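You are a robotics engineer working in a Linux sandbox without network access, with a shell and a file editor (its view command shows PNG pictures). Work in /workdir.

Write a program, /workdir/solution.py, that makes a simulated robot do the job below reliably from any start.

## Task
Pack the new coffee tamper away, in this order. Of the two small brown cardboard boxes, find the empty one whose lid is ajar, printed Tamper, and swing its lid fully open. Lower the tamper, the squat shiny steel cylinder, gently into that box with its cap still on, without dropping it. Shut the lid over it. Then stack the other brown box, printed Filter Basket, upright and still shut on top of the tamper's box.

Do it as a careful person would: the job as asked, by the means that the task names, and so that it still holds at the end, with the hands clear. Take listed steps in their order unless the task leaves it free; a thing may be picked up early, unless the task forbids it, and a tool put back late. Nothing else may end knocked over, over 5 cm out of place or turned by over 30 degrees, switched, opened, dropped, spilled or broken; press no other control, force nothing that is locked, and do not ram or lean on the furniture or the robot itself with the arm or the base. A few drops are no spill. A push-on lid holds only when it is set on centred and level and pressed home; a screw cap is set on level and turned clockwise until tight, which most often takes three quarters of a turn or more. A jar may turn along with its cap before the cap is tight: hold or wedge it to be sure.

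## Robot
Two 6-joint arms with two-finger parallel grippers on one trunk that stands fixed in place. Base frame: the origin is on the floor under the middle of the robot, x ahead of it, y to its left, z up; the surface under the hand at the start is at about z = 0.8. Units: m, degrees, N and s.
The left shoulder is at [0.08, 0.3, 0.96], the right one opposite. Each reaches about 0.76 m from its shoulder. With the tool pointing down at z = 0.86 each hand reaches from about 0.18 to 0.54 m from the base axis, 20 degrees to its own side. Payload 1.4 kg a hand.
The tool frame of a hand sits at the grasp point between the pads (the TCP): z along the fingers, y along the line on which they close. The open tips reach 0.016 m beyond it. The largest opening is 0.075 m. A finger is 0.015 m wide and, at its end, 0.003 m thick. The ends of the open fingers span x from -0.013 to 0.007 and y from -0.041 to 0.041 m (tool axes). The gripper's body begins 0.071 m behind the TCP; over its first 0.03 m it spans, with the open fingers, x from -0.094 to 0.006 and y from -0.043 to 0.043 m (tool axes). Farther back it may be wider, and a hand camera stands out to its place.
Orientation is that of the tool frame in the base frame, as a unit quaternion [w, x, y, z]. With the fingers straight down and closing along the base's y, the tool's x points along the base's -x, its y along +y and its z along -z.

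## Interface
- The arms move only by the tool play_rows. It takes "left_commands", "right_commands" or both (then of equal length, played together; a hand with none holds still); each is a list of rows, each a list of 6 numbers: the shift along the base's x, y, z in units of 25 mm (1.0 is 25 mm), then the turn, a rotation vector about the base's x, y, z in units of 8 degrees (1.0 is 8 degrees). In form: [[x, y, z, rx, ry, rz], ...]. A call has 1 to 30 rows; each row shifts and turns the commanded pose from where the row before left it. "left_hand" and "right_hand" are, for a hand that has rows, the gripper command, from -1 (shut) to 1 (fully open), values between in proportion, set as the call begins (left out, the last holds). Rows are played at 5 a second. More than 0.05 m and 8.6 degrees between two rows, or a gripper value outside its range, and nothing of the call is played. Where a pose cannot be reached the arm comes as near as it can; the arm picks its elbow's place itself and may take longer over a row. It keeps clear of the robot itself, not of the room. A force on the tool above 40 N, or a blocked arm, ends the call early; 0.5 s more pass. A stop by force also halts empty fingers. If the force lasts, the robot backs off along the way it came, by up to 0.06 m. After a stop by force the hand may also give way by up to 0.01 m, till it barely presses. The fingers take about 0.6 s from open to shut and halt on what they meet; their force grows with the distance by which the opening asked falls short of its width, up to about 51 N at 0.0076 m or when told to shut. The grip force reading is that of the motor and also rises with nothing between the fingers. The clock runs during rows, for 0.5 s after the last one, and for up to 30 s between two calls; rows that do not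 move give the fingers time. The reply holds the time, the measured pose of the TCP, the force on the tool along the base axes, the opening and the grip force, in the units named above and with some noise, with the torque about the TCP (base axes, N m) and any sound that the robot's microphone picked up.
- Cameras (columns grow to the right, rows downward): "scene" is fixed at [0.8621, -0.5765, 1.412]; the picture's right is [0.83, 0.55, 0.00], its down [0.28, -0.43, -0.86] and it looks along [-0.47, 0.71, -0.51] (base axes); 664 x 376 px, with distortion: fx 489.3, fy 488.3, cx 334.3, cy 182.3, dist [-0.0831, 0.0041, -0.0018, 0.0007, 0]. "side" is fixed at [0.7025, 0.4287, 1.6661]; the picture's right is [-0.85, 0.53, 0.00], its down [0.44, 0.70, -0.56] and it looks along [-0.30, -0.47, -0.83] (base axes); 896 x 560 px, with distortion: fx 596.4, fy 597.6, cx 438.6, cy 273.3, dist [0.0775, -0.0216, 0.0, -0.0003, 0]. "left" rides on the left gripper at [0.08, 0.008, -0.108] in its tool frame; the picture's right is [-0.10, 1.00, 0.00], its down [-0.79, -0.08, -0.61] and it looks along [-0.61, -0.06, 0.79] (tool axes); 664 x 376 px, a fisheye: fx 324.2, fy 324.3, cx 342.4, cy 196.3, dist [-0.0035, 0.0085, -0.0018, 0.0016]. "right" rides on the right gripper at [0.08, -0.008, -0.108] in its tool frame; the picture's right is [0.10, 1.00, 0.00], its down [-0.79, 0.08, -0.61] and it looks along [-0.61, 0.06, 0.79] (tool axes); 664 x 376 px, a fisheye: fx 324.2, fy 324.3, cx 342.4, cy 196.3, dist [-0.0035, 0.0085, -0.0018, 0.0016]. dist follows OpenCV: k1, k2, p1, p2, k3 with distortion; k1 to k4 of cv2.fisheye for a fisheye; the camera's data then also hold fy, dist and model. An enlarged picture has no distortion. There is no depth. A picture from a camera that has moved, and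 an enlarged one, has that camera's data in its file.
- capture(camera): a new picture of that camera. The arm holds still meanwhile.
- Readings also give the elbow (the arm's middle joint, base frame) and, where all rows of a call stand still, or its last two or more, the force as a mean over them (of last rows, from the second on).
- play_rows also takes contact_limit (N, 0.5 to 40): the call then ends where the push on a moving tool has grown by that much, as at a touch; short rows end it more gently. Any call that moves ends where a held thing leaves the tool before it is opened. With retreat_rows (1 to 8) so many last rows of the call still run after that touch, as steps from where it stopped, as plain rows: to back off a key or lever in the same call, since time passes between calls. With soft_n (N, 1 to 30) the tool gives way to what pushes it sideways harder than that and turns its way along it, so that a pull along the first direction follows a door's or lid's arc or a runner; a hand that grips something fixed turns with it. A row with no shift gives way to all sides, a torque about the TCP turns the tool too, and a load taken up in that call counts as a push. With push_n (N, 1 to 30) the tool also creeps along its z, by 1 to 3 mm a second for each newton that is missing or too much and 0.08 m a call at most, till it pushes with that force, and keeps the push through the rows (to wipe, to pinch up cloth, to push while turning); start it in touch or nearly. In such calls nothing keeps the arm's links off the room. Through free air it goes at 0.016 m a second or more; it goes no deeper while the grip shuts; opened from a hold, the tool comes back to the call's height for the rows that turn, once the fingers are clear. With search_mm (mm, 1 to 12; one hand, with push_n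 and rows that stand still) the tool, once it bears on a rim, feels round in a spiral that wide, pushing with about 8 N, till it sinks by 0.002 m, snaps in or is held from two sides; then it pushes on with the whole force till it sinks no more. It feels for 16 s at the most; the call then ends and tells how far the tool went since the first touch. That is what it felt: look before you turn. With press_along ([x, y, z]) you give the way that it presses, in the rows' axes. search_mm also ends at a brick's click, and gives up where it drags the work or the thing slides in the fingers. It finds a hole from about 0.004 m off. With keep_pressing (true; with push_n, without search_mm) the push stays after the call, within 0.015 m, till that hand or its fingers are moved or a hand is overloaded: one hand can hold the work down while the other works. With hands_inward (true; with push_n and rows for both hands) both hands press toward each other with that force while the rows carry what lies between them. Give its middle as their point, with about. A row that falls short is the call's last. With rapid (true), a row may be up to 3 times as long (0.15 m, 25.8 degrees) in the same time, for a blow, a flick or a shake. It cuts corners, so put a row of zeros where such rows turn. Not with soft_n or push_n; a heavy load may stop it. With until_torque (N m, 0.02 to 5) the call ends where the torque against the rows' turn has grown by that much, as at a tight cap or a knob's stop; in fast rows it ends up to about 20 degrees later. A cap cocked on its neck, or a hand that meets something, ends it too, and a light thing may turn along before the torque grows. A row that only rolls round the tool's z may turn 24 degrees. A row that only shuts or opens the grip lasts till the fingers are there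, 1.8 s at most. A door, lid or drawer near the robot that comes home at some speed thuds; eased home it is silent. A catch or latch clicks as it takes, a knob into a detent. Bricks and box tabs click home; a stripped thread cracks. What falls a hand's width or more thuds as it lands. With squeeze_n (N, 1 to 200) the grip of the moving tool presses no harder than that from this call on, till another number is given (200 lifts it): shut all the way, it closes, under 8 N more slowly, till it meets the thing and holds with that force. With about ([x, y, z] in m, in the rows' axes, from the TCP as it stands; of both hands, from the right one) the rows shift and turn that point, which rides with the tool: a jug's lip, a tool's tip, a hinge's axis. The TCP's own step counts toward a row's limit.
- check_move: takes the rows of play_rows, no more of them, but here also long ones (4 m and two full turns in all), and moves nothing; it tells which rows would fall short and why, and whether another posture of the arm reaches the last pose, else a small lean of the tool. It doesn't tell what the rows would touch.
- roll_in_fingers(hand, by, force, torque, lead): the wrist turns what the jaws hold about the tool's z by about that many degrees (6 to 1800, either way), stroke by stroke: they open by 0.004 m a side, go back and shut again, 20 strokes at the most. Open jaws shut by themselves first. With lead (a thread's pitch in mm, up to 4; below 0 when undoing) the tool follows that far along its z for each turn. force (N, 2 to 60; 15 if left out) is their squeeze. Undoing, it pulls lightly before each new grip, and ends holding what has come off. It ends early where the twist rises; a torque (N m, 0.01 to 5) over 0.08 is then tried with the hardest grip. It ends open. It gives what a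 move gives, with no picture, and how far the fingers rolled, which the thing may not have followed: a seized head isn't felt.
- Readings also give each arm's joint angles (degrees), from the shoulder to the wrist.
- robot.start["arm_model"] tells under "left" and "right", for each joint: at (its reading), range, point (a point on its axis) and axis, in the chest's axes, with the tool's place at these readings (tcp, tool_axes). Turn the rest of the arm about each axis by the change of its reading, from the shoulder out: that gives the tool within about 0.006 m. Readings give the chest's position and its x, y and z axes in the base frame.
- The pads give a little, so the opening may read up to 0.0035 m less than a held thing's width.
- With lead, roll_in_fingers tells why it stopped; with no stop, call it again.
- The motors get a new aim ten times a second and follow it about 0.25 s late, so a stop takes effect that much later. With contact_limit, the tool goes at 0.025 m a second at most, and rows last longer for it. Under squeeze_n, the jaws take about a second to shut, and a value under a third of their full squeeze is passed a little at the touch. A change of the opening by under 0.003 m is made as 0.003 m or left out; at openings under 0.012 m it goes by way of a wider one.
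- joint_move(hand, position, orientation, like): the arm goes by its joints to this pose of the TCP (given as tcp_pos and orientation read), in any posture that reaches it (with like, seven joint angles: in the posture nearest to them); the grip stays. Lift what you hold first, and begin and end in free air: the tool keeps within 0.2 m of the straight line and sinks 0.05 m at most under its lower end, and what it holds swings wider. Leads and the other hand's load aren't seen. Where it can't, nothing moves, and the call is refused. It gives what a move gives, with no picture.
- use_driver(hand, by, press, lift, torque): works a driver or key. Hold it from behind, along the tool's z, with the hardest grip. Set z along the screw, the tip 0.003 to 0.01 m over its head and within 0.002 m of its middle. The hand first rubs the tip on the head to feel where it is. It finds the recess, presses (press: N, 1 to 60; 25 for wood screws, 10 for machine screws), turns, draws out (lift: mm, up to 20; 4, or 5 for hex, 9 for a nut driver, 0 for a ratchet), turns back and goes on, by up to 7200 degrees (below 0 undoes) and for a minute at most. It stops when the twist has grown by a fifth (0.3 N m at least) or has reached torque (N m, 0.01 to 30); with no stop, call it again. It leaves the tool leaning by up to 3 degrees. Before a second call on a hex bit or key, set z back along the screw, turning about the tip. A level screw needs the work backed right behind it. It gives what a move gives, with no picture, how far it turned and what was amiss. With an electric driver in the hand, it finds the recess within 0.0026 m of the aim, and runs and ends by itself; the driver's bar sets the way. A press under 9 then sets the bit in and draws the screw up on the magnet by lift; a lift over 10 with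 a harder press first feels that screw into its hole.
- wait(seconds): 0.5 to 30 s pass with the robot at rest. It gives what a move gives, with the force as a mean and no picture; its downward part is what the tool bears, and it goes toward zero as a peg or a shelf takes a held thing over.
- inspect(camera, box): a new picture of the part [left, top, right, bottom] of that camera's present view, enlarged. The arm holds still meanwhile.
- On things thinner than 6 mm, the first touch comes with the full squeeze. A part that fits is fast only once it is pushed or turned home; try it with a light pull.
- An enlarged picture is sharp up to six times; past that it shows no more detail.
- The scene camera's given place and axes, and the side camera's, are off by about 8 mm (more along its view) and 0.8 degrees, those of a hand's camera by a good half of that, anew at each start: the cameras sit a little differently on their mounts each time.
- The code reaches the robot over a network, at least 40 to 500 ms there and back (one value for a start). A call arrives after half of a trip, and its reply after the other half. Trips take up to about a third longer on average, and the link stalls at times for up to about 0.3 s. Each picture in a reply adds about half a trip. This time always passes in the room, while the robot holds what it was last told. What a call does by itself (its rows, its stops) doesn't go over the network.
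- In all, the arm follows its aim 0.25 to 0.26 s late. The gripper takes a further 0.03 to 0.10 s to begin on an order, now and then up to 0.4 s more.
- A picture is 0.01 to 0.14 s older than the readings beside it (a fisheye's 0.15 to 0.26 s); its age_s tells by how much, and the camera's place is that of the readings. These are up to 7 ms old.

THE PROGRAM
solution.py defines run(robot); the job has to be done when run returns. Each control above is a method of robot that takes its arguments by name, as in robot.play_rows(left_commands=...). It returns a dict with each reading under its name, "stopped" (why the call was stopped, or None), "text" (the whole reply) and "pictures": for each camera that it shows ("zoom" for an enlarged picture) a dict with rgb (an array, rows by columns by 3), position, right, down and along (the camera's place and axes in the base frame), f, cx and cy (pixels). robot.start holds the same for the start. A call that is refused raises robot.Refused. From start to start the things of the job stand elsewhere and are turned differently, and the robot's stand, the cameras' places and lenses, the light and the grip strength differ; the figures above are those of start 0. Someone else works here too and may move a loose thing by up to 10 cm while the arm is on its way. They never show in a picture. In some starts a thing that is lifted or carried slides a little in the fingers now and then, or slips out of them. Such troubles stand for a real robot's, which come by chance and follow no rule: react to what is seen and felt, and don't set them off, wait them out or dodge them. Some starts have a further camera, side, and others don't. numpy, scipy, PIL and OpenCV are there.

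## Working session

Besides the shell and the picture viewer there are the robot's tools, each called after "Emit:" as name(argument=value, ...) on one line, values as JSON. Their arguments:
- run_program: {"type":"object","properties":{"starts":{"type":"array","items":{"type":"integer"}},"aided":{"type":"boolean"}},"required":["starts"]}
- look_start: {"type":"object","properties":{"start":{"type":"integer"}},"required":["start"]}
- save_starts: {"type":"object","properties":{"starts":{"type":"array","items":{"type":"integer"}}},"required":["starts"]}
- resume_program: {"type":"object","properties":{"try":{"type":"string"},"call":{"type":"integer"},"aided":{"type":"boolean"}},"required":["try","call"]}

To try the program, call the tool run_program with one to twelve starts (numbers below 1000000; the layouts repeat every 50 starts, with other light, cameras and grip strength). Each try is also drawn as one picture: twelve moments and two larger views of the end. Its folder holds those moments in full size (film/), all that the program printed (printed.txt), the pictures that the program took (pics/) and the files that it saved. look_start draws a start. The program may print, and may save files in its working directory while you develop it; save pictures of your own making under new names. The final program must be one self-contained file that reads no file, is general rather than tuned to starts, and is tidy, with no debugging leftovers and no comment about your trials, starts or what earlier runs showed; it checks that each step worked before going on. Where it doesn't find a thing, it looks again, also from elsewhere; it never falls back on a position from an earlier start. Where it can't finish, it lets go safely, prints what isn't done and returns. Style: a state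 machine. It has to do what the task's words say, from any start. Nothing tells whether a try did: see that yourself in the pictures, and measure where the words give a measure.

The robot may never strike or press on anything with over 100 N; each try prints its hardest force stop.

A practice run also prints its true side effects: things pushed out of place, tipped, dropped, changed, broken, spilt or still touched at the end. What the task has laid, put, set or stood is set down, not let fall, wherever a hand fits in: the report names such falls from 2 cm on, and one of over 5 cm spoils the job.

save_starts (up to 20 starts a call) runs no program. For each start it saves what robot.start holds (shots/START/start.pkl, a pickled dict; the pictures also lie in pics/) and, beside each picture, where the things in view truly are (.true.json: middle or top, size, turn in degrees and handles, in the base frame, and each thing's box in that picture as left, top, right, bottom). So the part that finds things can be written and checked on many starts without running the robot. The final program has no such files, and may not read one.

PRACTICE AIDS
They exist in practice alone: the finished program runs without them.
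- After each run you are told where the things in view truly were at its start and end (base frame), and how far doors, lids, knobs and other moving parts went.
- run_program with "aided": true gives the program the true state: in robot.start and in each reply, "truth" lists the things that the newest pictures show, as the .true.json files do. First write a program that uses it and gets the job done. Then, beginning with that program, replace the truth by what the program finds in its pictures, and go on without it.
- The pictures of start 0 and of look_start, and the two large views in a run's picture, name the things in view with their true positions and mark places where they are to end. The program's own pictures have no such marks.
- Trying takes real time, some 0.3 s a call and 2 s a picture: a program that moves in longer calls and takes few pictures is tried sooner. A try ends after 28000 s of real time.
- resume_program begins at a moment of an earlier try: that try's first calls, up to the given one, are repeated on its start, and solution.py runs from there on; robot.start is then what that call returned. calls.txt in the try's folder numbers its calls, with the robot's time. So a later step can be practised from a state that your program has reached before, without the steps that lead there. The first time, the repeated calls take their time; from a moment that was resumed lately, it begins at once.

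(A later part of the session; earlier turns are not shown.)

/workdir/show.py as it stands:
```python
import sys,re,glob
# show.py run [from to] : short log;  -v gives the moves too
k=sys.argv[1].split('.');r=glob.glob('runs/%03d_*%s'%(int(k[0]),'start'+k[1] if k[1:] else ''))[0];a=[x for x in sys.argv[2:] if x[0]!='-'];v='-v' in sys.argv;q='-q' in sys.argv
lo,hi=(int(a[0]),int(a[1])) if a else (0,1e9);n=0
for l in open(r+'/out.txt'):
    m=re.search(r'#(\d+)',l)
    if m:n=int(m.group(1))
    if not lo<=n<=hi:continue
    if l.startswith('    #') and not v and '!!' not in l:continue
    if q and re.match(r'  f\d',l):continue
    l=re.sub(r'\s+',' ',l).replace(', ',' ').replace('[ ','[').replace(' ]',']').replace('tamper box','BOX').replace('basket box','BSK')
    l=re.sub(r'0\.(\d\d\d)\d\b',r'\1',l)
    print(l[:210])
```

```bash
cd /workdir && python3 show.py 19.3 102 116 -v | cut -c1-165; python3 show.py 19.45 86 97 -v | cut -c1-165;  python3 show.py 19.45 195 202 -v | cut -c1-165
```

```text
 f38 #102 fit tamper [471.5 -33. 804.6] yaw 2.0 tilt [0.6 -4.3] lid 0.0 m0.72 s0.72 l0.50 v0.82 ERR [-2.9 8.5 4.4] y0.0 l0.0 
== LOWER_IN #102 
 #103 t168 r n24 [478 -248 966] lag [-0.3 -0.9 1.5] F [6.3 1.1 -4.3] op 048 54.5 | B[414 -213 834]/0 L150.0 [479 -246 931]/177 
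 f39 #104 fit tamper [480.8 -242.5 894.5] yaw 27.1 tilt [-0.1 -0.4] lid 0.0 m0.69 s0.69 l0.50 v0.83 ERR [1.7 3.1 3.5] y0.0 l0.0 
 f40 #104 fit BOX [421.8 -202.1 805.3] yaw 12.9 tilt [-2.8 -3.6] lid 150.2 m0.71 s0.71 l0.70 v0.92 ERR [4.8 7.1 5.1] y-0.1 l0.2 
 #105 t171 r n10 [412 -218 965] lag [-0.4 0.7 -2.2] F [8.7 0.7 -1.9] op 048 54.6 | B[414 -213 834]/0 L150.0 [415 -218 929]/179 
 #106 t173 r n3 [412 -217 0.959] lag [0.2 0.3 -2.9] F [-0.9 -0.2 -2.7] op 048 54.8 | B[414 -213 834]/0 L150.0 [415 -218 924]/178 
 #107 t174 r n3 [411 -217 953] lag [0.3 -0.5 2.9] F [-1.4 -0.5 -3.3] op 048 55.1 | B[414 -213 834]/0 L150.0 [415 -218 919]/179 
 #108 t175 r n3 [412 -216 954] lag [-1. -0.2 1.2] F [-2.2 -1.6 -6.2] op 048 54.6 | B[414 -213 834]/0 L150.0 [415 -217 919]/179 
 f41 #109 fit tamper [417.6 -207.7 883.7] yaw 26.5 tilt [-2.2 -3.] lid 0.0 m0.67 s0.67 l0.50 v0.84 ERR [0.3 6.1 4.6] y0.0 l0.0 
 f42 #109 fit BOX [416.7 -198.2 806.1] yaw 13.7 tilt [-1.7 -3.8] lid 150.6 m0.75 s0.75 l0.79 v0.74 ERR [0.9 10.8 5.9] y0.7 l0.6 
 #110 t177 r n2 [410 -213 952] lag [-0. -0.1 -1.3] F [2.4 -0.6 -3.7] op 048 54.5 | B[414 -213 834]/0 L150.0 [413 -214 918]/179 
 f43 #111 fit tamper [415. -203.1 882.3] yaw 27.4 tilt [-2. -3.6] lid 0.0 m0.66 s0.66 l0.50 v0.83 ERR [-0.1 7.1 4.1] y0.0 l0.0 
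 f44 #111 fit BOX [416. -197.9 805.4] yaw 14.2 tilt [-1. -3.5] lid 150.9 m0.73 s0.73 l0.74 v0.71 ERR [0.9 11.4 5.3] y1.2 l0.9 
 #112 t180 r n7 [410 -208 944] lag [1.8 0.7 1.] F [-3.7 -1.4 -6.1] op 048 54.9 | B[414 -213 834]/0 L150.0 [413 -209 909]/179 
 #113 t181 r n6 [413 -207 0.942] lag [-1.2 -0.7 -3.9] F [1.4 -1.4 -1.1] op 048 54.5 | B[414 -213 834]/0 L150.0 [416 -208 907]/180 
 #114 t184 r n9 [413 -208 0.941] lag [-1. 0.4 -14.9] F [1.1 -0.2 7.4] op 048 55.6 | B[414 -213 834]/0 L150.0 [416 -208 907]/179 
 #115 t186 r n7 [411 -209 943] lag [1.8 0.9 -2.2] F [-3.6 -1.0 -6.4] op 048 55.0 | B[414 -213 834]/0 L150.0 [414 -208 908]/179 
LOWER_IN: the tamper has met the rim 
== RECOVER #115 
 #116 t189 r n12 [411 -209 986] lag [0.1 0.1 4.4] F [-4.3 -0.1 -6.5] op 048 55.6 | B[414 -213 834]/0 L150.0 [414 -209 951]/179 
 #86 t144 r n3 [381 -157 943] lag [-0.7 -0.4 -0.5] F [-4.5 -0.5 -6.4] op 048 56.0 | B[388 -159 834]/0 L150.0 [389 -157 916]/179 
 f30 #87 fit tamper [386.6 -157.7 874.2] yaw -59.7 tilt [2.4 -1.5] lid 0.0 m0.71 s0.71 l0.50 v0.83 ERR [0.2 -2.2 -1.9] y0.0 l0.0 
 f31 #87 fit BOX [383. -157.4 798.5] yaw -54.8 tilt [2.7 -1.4] lid 151.1 m0.79 s0.79 l0.79 v0.65 ERR [-2.2 0.1 -1.6] y3.2 l1.1 
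 #88 t146 r n3 [382 -157 0.943] lag [-0.7 -1.2 -0.5] F [-2.8 0.3 -5.9] op 048 56.2 | B[388 -159 834]/0 L150.0 [390 -158 917]/179 
 #89 t148 r n3 [380 -159 941] lag [1.6 0.9 1.2] F [-4.8 -1.1 -6.9] op 048 55.4 | B[388 -159 834]/0 L150.0 [387 -160 915]/179 
 #90 t149 r n3 [381 -159 0.942] lag [-0. -0. 0.6] F [-5.0 -1.2 -6.8] op 048 56.2 | B[388 -159 834]/0 L150.0 [388 -160 915]/179 
 f32 #91 fit tamper [385.6 -159.7 873.2] yaw -60.1 tilt [3.1 -1.4] lid 0.0 m0.71 s0.71 l0.50 v0.82 ERR [0.8 -1.2 -1.9] y0.0 l0.0 
 f33 #91 fit BOX [383. -157.3 798.6] yaw -54.8 tilt [2.5 -1.3] lid 150.9 m0.76 s0.76 l0.78 v0.67 ERR [-2.4 0.3 -1.5] y3.2 l0.9 
 #92 t151 r n6 [380 -155 937] lag [-2.1 -1.3 -1.5] F [4.8 1.0 -3.5] op 048 55.8 | B[388 -159 834]/0 L150.0 [388 -157 911]/179 
 #93 t153 r n6 [378 -0.157 928] lag [-0.4 -0.1 0.7] F [0.2 0.7 -2.0] op 048 55.6 | B[388 -159 834]/0 L150.0 [386 -158 902]/179 
 #94 t155 r n7 [0.378 -157 919] lag [0.2 0.1 -2.5] F [0.2 0.6 -0.9] op 048 55.8 | B[388 -159 834]/1 L150.0 [385 -157 893]/179 
 #95 t158 r n11 [0.38 -157 917] lag [-1.8 0. -20.] F [-0.5 0.1 9.9] op 048 55.9 | B[389 -159 834]/0 L150.0 [387 -158 892]/178 
 #96 t160 r n7 [378 -159 0.922] lag [1.5 2.1 -4.7] F [-4.7 -2.1 -5.6] op 048 55.6 | B[386 -160 834]/0 L150.0 [385 -159 895]/178 
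LOWER_IN: the tamper has met the rim 
== RECOVER #96 
 #97 t164 r n14 [378 -158 982] lag [-0.2 -0.9 5.9] F [1.3 1.1 -3.1] op 048 55.7 | B[386 -160 834]/0 L150.0 [385 -159 956]/177 
 #195 t311 r n8 [370 -160 918] lag [0.3 -0.2 -2.5] F [0.6 0.2 -0.5] op 048 56.1 | B[382 -162 834]/0 L150.0 [378 -161 893]/179 
 #196 t314 r n11 [0.37 -160 894] lag [0.8 -0.2 1.6] F [0.4 -0.5 -3.5] op 048 55.3 | B[381 -162 834]/0 L150.0 [378 -162 869]/179 
 #197 t316 r n7 [0.372 -160 874] lag [-1.2 0.1 0.9] F [-0.3 -1.1 -3.2] op 048 55.8 | B[381 -162 834]/0 L150.0 [379 -161 849]/179 
 #198 t318 r n7 [0.372 -160 872] lag [-1.2 0.1 0.8] F [0.3 -0.2 -2.6] op 048 55.6 | B[381 -162 834]/0 L150.0 [379 -161 847]/179 
 #199 t320 r n7 [371 -161 869] lag [-0.8 0.8 1.2] F [0.9 0.8 -2.7] op 048 55.6 | B[381 -162 834]/1 L150.0 [379 -161 843]/179 
 #200 t323 r n7 [372 -161 868] lag [-1.5 0.7 -0.3] F [0.1 -0.3 -2.1] op 048 55.3 | B[381 -162 834]/0 L150.0 [380 -161 843]/179 
 #201 t325 r n7 [372 -160 867] lag [-1.8 0.4 -2.4] F [1.5 0.0 0.5] op 048 55.5 | B[381 -161 834]/0 L150.0 [380 -161 842]/179 
 #202 t327 r n7 [373 -160 867] lag [-2.5 0. -4.7] F [0.3 0.7 2.1] op 048 55.9 | B[381 -161 834]/0 L150.0 [381 -161 842]/179 
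```

```bash
cd /workdir && wc -l src/*.py && cat src/head.py src/job.py
```

```text
  304 src/arm.py
   89 src/dev.py
   46 src/head.py
  528 src/job.py
  341 src/plan.py
  525 src/vision.py
 1833 total
import copy
import itertools
import math
from enum import Enum, auto
from functools import cached_property, lru_cache, partial

import cv2
import numpy as np
from scipy.spatial import ConvexHull
from scipy.spatial.transform import Rotation as Rot

TABLE_Z = 0.80
UP = np.array([0.0, 0.0, 1.0])
CELL = 0.005
GRID = np.stack(np.meshgrid(np.arange(0.15, 0.95, CELL), np.arange(-0.6, 0.6, CELL), TABLE_Z, indexing="ij"), -1)[:, :, 0]
WORK_AREA = (abs(GRID[..., 0] - 0.56) < 0.32) & (abs(GRID[..., 1]) < 0.46)


def unit(v):
    v = np.asarray(v, float)
    return v / np.linalg.norm(v, axis=-1, keepdims=True)


def rotvec(v):
    return cv2.Rodrigues(np.asarray(v, float))[0]


def about_z(angle):
    return rotvec(angle * UP)


def wrap(angle, period=2 * np.pi):
    return (angle + period / 2) % period - period / 2


def turn_between(R0, R1):
    return Rot.from_matrix(R1 @ R0.T).as_rotvec()


def block_points(low, high, count=3):
    return np.stack(np.meshgrid(*np.linspace(low, high, count).T), -1).reshape(-1, 3)


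def disc(radius):
    return cv2.getStructuringElement(cv2.MORPH_ELLIPSE, (2 * radius + 1, 2 * radius + 1))



# ---------------------------------------------------------------- the job

class State(Enum):
    PREPARE = auto()
    SURVEY = auto()
    OPEN_LID = auto()
    PICK = auto()
    NUDGE = auto()
    SET_ASIDE = auto()
    LOWER_IN = auto()
    SHUT_LID = auto()
    STACK = auto()
    CHECK = auto()
    RECOVER = auto()
    GIVE_UP = auto()
    DONE = auto()


SURE = 0.54                     # the least merit of a fit that is believed anywhere
WIDE, CLOSE = slack(0.018, 0.008, 3, 6, 6), slack(0.005, 0.004, 1.5, 2, 3)
IN_HAND = slack(0.004, 0.005, 4, 2, 0)
MOST_SETBACKS, MOST_STATES = 4, 80


class Job:
    """A state machine: each state's method does one step, checks it, and returns the next state."""

    def __init__(self, robot):
        self.robot = robot
        readings = dict(robot.start)
        self.arms = [Arm(robot, side, readings) for side in ("left", "right")]
        self.cameras = [name for name in ("side", "scene") if name in robot.start["pictures"]]
        self.box = Thing("tamper box", Box(0.066, 0.068, 0.068))
        self.tamper = Thing("tamper", Tamper(), width=0.049, force=60, weight=5.5,
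                            holds=((0.032, 0.003, 0.0), (0.054, -0.003, 0.3)))
        self.basket = Thing("basket box", Box(0.068, 0.068, 0.064, shut=True), width=0.068, force=14, weight=0.5,
                            holds=((0.034, 0.002, 0.0), (0.046, 0.002, 0.3), (0.046, -0.016, 1.0), (0.05, -0.021, 4.0)))
        self.table = Table([self.box, self.tamper, self.basket])
        self.lid = LID_AJAR
        self.packed = self.lost = False
        self.move = self.grip = None
        self.setbacks = 0

    def run(self):
        state = State.PREPARE
        for count in itertools.count():
            if state is State.DONE:
                return
            if count > MOST_STATES or self.setbacks > MOST_SETBACKS:
                state = State.GIVE_UP
            try:
                state = getattr(self, state.name.lower())()
            except (Setback, self.robot.Refused) as trouble:
                print(f"{state.name}: {trouble}")
                self.setbacks += 1
                state = State.DONE if state is State.GIVE_UP else State.RECOVER

    @property
    def cargo(self):
        return self.basket if self.packed else self.tamper

    @property
    def wanted(self):
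        """The things that are neither packed away nor in the hand."""
        return [thing for thing in self.table.things
                if not (self.packed and thing is self.tamper or self.grip and thing is self.cargo)]

    def missing(self, kind=object):
        return [thing for thing in self.wanted if not thing.pose and isinstance(thing.model, kind)]

    @property
    def stacked(self):
        return bool(self.box.pose and self.basket.pose) and self.off_seat(self.basket) < 0.015

    def next_step(self):
        if not self.packed:
            return State.PICK if self.box.pose.lid > LID_OPEN else State.OPEN_LID
        if self.stacked:
            return State.CHECK
        return State.PICK if self.box.pose.lid < LID_SHUT else State.SHUT_LID

    def seat(self, thing):
        """Where a thing belongs, in the frame of the tamper's box."""
        return self.box.model.seat(thing is self.tamper)

    def off_seat(self, thing):
        return np.linalg.norm(self.box.pose.local(thing.pose.p) - self.seat(thing))

    # ---- states

    def prepare(self):
        for arm in self.arms:
            arm.line(raised(arm.pose, 0.085), opening=MAX_OPENING, hold=3)
            arm.calibrate()
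            self.park(arm)
        return State.SURVEY

    def survey(self):
        """Finds the things with the fixed cameras and, where those don't show them, with the hands' cameras."""
        before = {thing: thing.pose for thing in self.table.things}
        for thing in self.wanted:
            thing.pose = None
        views = []
        for view, enlarge in self.overviews():
            views.append(view)
            self.find(view, enlarge, before)
        if not self.grip:
            self.table.forget()
        for view in views:
            self.table.carve(view, 0.45 if view.fisheye else 2.0)
        missing = self.missing()
        self.lost = bool(missing)
        for thing in missing:
            thing.pose = before[thing]
        if missing and self.grip:
            return self.replan(direct=False)
        if missing:
            raise Setback("can't find the " + " or the ".join(thing.name for thing in missing))
        return self.replan() if self.grip else self.next_step()

    def open_lid(self):
        self.swing_lid(True)
        if self.box.pose.lid < LID_OPEN:
            raise Setback("the lid is not fully open")
        return self.next_step()

    def shut_lid(self):
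        self.swing_lid(False)
        if self.box.pose.lid > LID_SHUT:
            raise Setback("the lid is not shut")
        return self.next_step()

    def pick(self):
        thing = self.cargo
        move = self.close_in(thing, self.plan_move)
        if not move and thing is self.basket:
            return State.NUDGE
        if not move:
            raise Setback("no arm can get at the tamper")
        self.move = move
        move.arm.set_fingers(0, thing.force)
        if not self.fingers_hold():
            raise Setback(f"the fingers missed the {thing.name}")
        self.watch(move.arm, thing, CLOSE)
        self.note_grip()
        return self.delivery()

    def nudge(self):
        """Turns the basket box where it stands so far off that the fingers can only take it face on."""
        thing = self.basket
        nudge = self.close_in(thing, lambda: plan_nudge(self.table, self.arms, thing))
        if not nudge:
            raise Setback("no arm can get at the basket box")
        arm, start = nudge.arm, nudge.arm.pose
        arm.line(thing.pose.tool(nudge.end), 0.015)
        arm.line(start, 0.04)
        arm.line(drawn_back(start, FAR))
        thing.pose.R = about_z(nudge.turn) @ thing.pose.R
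        self.watch(arm, thing, slack(0.015, 0.005, 2, 12, 0))
        return State.PICK

    def set_aside(self):
        """Stands the thing on a free place of the table, to be taken anew from there."""
        arm, place = self.move.arm, self.move.place
        goal = Pose(place.p, place.R @ about_z(self.move.turn))
        self.travel(arm, raised(self.tool_for(goal), 0.025))
        self.check_grip()
        self.set_down(goal, 0.012)
        self.let_go(MAX_OPENING)
        arm.line(drawn_back(arm.pose, FAR))
        self.watch(arm, self.cargo, WIDE)
        return self.next_step()

    def lower_in(self):
        arm, tamper, box = self.move.arm, self.tamper, self.box
        goal = self.bring_over(box.model.height + 0.005, 0.0008)
        for height in box.model.height - np.array([0.001, 0.008, 0.02, 0.04]):
            arm.line(raised(self.tool_for(goal), height), 0.015)
            if arm.lag[2] < -0.005:
                arm.relax()
                raise Setback("the tamper has met the rim")
        self.set_down(goal, 0.007)
        self.let_go(tamper.width + RELEASE)
        self.slip_out()
        arm.line(drawn_back(arm.pose, NEAR), opening=MAX_OPENING)
        view = arm.look()
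        tamper.pose = None
        self.watch(arm, box, CLOSE, view)
        self.find_seated(view, tamper)
        if not self.packed:
            raise Setback("the tamper doesn't show in its box")
        return self.next_step()

    def stack(self):
        arm = self.move.arm
        self.set_down(self.bring_over(0.012, 0.002), 0.007)
        self.let_go(MAX_OPENING)
        arm.line(drawn_back(arm.pose, NEAR), 0.03)
        arm.line(drawn_back(arm.pose, NEAR))
        self.watch(arm, self.basket, CLOSE)
        if not self.stacked:
            raise Setback("the basket box doesn't stand on the other")
        return State.CHECK

    def check(self):
        """With the hands clear, looks whether the stack still stands."""
        for arm in self.arms:
            self.park(arm)
        verdicts = []
        for camera in self.cameras:
            view = self.enlarged(camera, self.overview(camera), self.basket.pose.p - 0.02 * UP)
            verdicts.append(self.table.sight(view, self.basket, self.basket.pose.upright(), WIDE))
            if verdicts[-1].merit > self.basket.model.trust:
                break
        else:
            if any(pose.seen > 0.7 for pose in verdicts):
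                raise Setback("the stack doesn't show any more")
        print("The tamper is packed, its box is shut, and the basket box stands on it.")
        return State.DONE

    def recover(self):
        """Draws back, keeping hold of what is still held, so that the table can be surveyed again."""
        if self.grip and self.fingers_hold():
            arm = self.move.arm
            height = max(TABLE_Z + 0.12 - self.carried().p[2], 0.005)
            arm.play([arm.pose] * 4 + straight(arm.pose, raised(arm.pose, height), 0.05), load=self.cargo.weight)
            self.travel(arm, arm.aside())
            self.check_grip(keep=False)
            return State.SURVEY
        self.grip = None
        for arm in self.arms:
            if not arm.resting:
                arm.relax(load=0.0)
                arm.set_fingers(MAX_OPENING if arm.opening > 0.02 else 0.0, 5)
                arm.line(drawn_back(arm.pose, 0.05), 0.05)
                self.park(arm)
        return State.SURVEY

    def give_up(self):
        steps = ["open the tamper's box", "lower the tamper into it", "shut its lid", "stack the basket box on it"]
        done = 2 + (self.lid < LID_SHUT) if self.packed else int(self.lid > LID_OPEN)
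        print("Not done: " + "; ".join(steps[done:]) + ".")
        if self.grip and self.fingers_hold():
            self.replan(direct=False)
            self.set_aside()
        self.grip = None
        self.recover()
        return State.DONE

    # ---- finding things

    def overview(self, camera):
        return self.masked(self.robot.capture(camera=camera)["pictures"][camera])

    def masked(self, pic):
        view = View(pic)
        for arm in self.arms:
            arm.mask(view)
        return view

    def enlarged(self, camera, view, place):
        half = 0.12 * view.scale(place) * np.array([view.w / view.h, 1])
        size = np.array([view.w, view.h])
        corner = np.clip(view.pixels(place + 0.05 * UP) - half, 0, size - 2 * half)
        box = np.r_[corner, corner + 2 * half].astype(int).tolist()
        return self.masked(self.robot.inspect(camera=camera, box=box)["pictures"]["zoom"])

    def overviews(self):
        """Views of the table, each with a means to enlarge a place, till all that is wanted has been found."""
        for camera in self.cameras:
            view = self.overview(camera)
            yield view, partial(self.enlarged, camera, view)
        for arm in self.arms:
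            for distance, tilt in ((0.28, 18), (0.38, 35), (0.48, 45)):
                if self.grip or not self.missing():
                    break
                self.travel(arm, arm.lookout(-0.45, distance, 1.01, tilt))
                view = arm.look()
                yield view, lambda place: view
            if not self.grip:
                self.park(arm)

    def find(self, view, enlarge, before):
        """Looks closer for the things that have no pose: at their last ones, which before holds, then elsewhere."""
        def free(place):
            return all(np.linalg.norm((thing.pose.p - place)[:2]) > 0.05 for thing in self.table.things if thing.pose)

        for thing in self.missing():
            if before[thing] and free(before[thing].p):
                place = np.r_[before[thing].p[:2], TABLE_Z]
                pose = recognise(enlarge(place), thing.model, place, [before[thing].yaw], self.lids(thing, True))
                if pose.merit > SURE + 0.1 and free(pose.p):
                    self.believe(thing, pose)
        for kind in (Box, Tamper):
            things, found = self.missing(kind), []
            for place in filter(free, things[0].model.candidates(view) if things else []):
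                found += self.identify(enlarge(place), place, things, before)
                if all(any(rank > 0.72 and thing is other for rank, _, other in found) for thing in things):
                    break
            for _, pose, thing in sorted(found, key=lambda entry: -entry[0]):
                if not thing.pose and free(pose.p):
                    self.believe(thing, pose)
            if kind is Box and self.box.pose and self.cargo in self.missing() and self.move:
                self.find_seated(enlarge(self.box.pose.p + self.seat(self.cargo)), self.cargo)

    def lids(self, thing, unsure):
        """The angles at which a thing's lid is looked for."""
        if thing is not self.box:
            return [0.0]
        return [self.lid, *np.radians(range(150, -1, -25))] if unsure else [self.lid]

    def identify(self, view, place, things, before):
        """Rank, pose and thing for what may stand at a place. Two shut boxes are told apart by their last places."""
        found = []
        for thing in things:
            pose = recognise(view, thing.model, place, thing.model.yaws, self.lids(thing, self.lost))
            if pose.merit > SURE and (thing is not self.box or self.packed or pose.lid > LID_RAISED):
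                way = np.linalg.norm((pose.p - before[thing].p)[:2]) if before[thing] else 0.0
                found.append((pose.rank - max(way - 0.1, 0), pose, thing))
        return sorted(found, key=lambda entry: -entry[0])[:1]

    def find_seated(self, view, thing):
        """Looks for the thing where it belongs: in the box or on it."""
        box = self.box.pose
        pose = self.table.sight(view, thing, Pose(box.at(self.seat(thing)), box.R), slack(0.003, 0.004, 2, 2, 0))
        if pose.merit > thing.model.trust:
            thing.pose = pose
            if thing is self.tamper and self.off_seat(thing) < 0.009:
                self.packed, thing.pose = True, None

    def believe(self, thing, pose):
        thing.pose = pose
        if thing is self.box:
            self.lid = pose.lid

    def watch(self, arm, thing, sigma, view=None):
        """Takes a thing's pose from the hand's camera and returns how far it is from the last one."""
        view, prior = view or arm.look(), thing.pose.upright()
        pose = self.table.sight(view, thing, thing.pose if sigma is CLOSE else prior, sigma)
        if pose.merit < thing.model.trust:
            raise Setback(f"the {thing.name} isn't where it was last seen")
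        self.believe(thing, pose)
        self.table.carve(view, 0.35)
        return np.linalg.norm(pose.upright().p - prior.p) + 0.05 * abs(wrap(pose.yaw - prior.yaw))

    # ---- moving the hands

    def park(self, arm):
        if not arm.resting:
            arm.play(self.table.route(arm, arm.rest))

    def travel(self, arm, pose):
        for other in self.arms:
            if other is not arm:
                self.park(other)
        if np.linalg.norm(pose[0] - arm.pose[0]) < 0.03 and np.linalg.norm(turn_between(arm.pose[1], pose[1])) < 0.2:
            path = straight(arm.pose, pose, 0.08)
        else:
            path = self.table.route(arm, pose, self.grip and (self.cargo, self.grip.at(self.cargo.model.hull())))
        load = self.cargo.weight if self.grip else 0.0
        arm.play([arm.pose] * (5 if load > arm.load else 0) + path, load=load)

    def look_closer(self, thing):
        """Takes a thing's pose anew from the nearer hand."""
        arm = min(self.arms, key=lambda arm: arm.distance_to(thing.pose.p))
        distance = np.clip(arm.distance_to(thing.pose.p) - 0.1, 0.25, 0.56)
        heading = arm.heading_to(thing.pose.p) * arm.outward
        self.travel(arm, arm.lookout(heading, distance, 0.96, np.interp(distance, [0.25, 0.56], [10, 50])))
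        self.watch(arm, thing, WIDE)

    def plan_move(self):
        """The best move for the cargo; none if it is awkward and turning the basket box would help."""
        move = MovePlanner(self.table, self.arms, self.cargo, self.box).plan()
        awkward = move and self.packed and move.cost > 12
        return None if awkward and plan_nudge(self.table, self.arms, self.basket) else move

    def close_in(self, thing, planner):
        """Plans a grasp or push and brings the hand to its beginning, looking again on the way. Returns the plan."""
        for _ in range(4):
            plan = planner() or self.look_closer(thing) or planner()
            if not plan:
                return None
            arm = plan.arm
            self.travel(arm, drawn_back(thing.pose.upright().tool(plan.entry(thing.pose.lid)), FAR))
            if abs(arm.opening - plan.opening) > 0.003:
                arm.set_fingers(plan.opening, 5)
            if self.watch(arm, thing, WIDE) < 0.012:
                break
        first = thing.pose
        for stage, within in ((partial(plan.hover, thing.model), [0.004, 0.001, 0.004]), (plan.entry, [0.002] * 3)):
            for _ in range(3):
                pose = thing.pose.tool(stage(thing.pose.lid))
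                tolerance = pose[1] / within
                arm.reach(pose, 0.04, tolerance)
                thing.pose = first
                if self.watch(arm, thing, CLOSE) > 0.015:
                    raise Setback(f"the {thing.name} has moved")
                if np.linalg.norm((thing.pose.tool(stage(thing.pose.lid))[0] - arm.pose[0]) @ tolerance) < 1.4:
                    break
        return plan

    def swing_lid(self, opens):
        box = self.box
        stroke = self.close_in(box, lambda: plan_stroke(self.table, self.arms, box, opens))
        if not stroke:
            raise Setback("no arm can get at the lid")
        arm, lids = stroke.arm, stroke.angles(box.pose.lid)
        for part in np.array_split(lids, 1 + len(lids) // 8):
            corners = [arm.pose] + [box.pose.tool(stroke.at(lid)) for lid in part]
            arm.play([pose for a, b in zip(corners, corners[1:]) for pose in straight(a, b, 0.025)], hold=0)
            self.lid = box.pose.lid = part[-1]
        if not opens:
            arm.line(raised(arm.pose, -0.015), 0.005, hold=2)
            arm.relax()
        self.lid = box.pose.lid = np.radians(150 if opens else 0)
        clear = box.pose.tool(stroke.entry(box.pose.lid))
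        arm.line(clear, 0.03)
        arm.line(drawn_back(clear, 0.05))
        self.watch(arm, box, slack(0.008, 0.004, 3, 5, 12))

    # ---- carrying

    def fingers_hold(self):
        return -0.006 < self.move.arm.opening - self.cargo.width < 0.012

    def note_grip(self):
        (p, R), pose = self.move.arm.pose, self.cargo.pose
        self.grip = Pose((pose.p - p) @ R, R.T @ pose.R)

    def carried(self):
        p, R = self.move.arm.pose
        return Pose(p + R @ self.grip.p, R @ self.grip.R)

    def tool_for(self, goal):
        """The tool pose at which the held thing has this pose."""
        R = goal.R @ self.grip.R.T
        return goal.p - R @ self.grip.p, R

    def check_grip(self, keep=True):
        """Sees how the thing sits in the fingers now, and returns the view."""
        thing, view = self.cargo, self.move.arm.look()
        if not self.fingers_hold():
            raise Setback(f"the {thing.name} has slipped out of the fingers")
        for sigma in (IN_HAND, 3 * IN_HAND):
            thing.pose = fit(view, thing.model, self.carried(), sigma)
            if thing.pose.merit > thing.model.trust:
                self.note_grip()
                return view
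        thing.pose = self.carried()
        if keep:
            raise Setback(f"can't make out how the {thing.name} sits in the fingers")

    def replan(self, direct=True):
        move = MovePlanner(self.table, self.arms, self.cargo, self.box).plan(self.move, direct)
        if move is None:
            raise Setback(f"no place to take the {self.cargo.name} to")
        self.move = move
        return self.delivery()

    def delivery(self):
        return State.SET_ASIDE if self.move.place else State.STACK if self.packed else State.LOWER_IN

    def bring_over(self, height, within):
        """Looks at the box from beside it, then centres the held thing this high over its seat, which it returns."""
        arm, thing, box = self.move.arm, self.cargo, self.box

        def goal():
            return Pose(box.pose.at(self.seat(thing)), box.pose.R @ about_z(self.move.turn))

        def over(extra=0.0):
            p, R = self.tool_for(goal())
            return p + (height + extra) * box.pose.R[:, 2], R

        box.pose = box.pose.upright()
        p, R = over(0.015)
        sides = [side * 0.08 * unit(R[:, 1] * [1, 1, 0]) for side in (1, -1)]
        side = min(sides, key=lambda s: np.linalg.norm(p + s - arm.pose[0]) + (arm.kin.inverse(p + s, R)[1] < 0.03)
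                   + 2 * (box.pose.lid > LID_OPEN and s @ box.pose.R[:, 0] < -0.04))
        self.travel(arm, (p + side, R))
        if self.watch(arm, box, WIDE, self.check_grip()) > 0.025:
            raise Setback("the box has moved")
        arm.line(over(0.012), 0.06)
        for extra in (0.005, 0, 0, 0, 0):
            arm.reach(over(extra), 0.03, np.eye(3) / [within, within, 0.003])
            pose = self.table.sight(self.check_grip(), box, box.pose, slack(0.003, 0.003, 1, 1, 1))
            if pose.support < 0.45:
                raise Setback("the box isn't under the hand")
            box.pose = pose
            if not extra and np.linalg.norm((over()[0] - arm.pose[0])[:2]) < 1.5 * within:
                break
        return goal()

    def set_down(self, goal, doubt):
        """Lowers the held thing to within doubt of the goal, then on in short steps till it bears."""
        arm = self.move.arm
        arm.line(raised(self.tool_for(goal), doubt), 0.025)
        for _ in range(round(2 * doubt / 0.0025) + 3):
            z = arm.pose[0][2]
            arm.play(straight(arm.target, raised(arm.target, -0.0025), 0.006), start=arm.target, hold=2)
            if z - arm.pose[0][2] < 0.001 and arm.lag[2] < -0.0045:
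                return
        raise Setback(f"nothing bears the {self.cargo.name}")

    def slip_out(self):
        """Lifts the barely opened fingers out of the box; if it comes along, tries again with them less open."""
        arm, box, down = self.move.arm, self.box, self.move.arm.pose
        for opening in (self.tamper.width + 0.0005, self.tamper.width - 0.0005, None):
            arm.line(raised(down, 0.022), 0.03)
            halfway = Pose(box.pose.p + 0.008 * UP, box.pose.R, box.pose.lid)
            if fit(arm.look(), box.model, halfway, slack(0.003, 0.009, 2, 2, 2)).p[2] - box.pose.p[2] < 0.011:
                return
            arm.line(down, 0.02)
            if opening is None:
                raise Setback("the fingers stick in the box")
            arm.set_fingers(0, 5)
            arm.set_fingers(opening, 2)

    def let_go(self, opening):
        arm = self.move.arm
        arm.relax(load=0.0)
        self.cargo.pose, self.grip = self.carried(), None
        arm.set_fingers(opening)


def run(robot):
    Job(robot).run()
```

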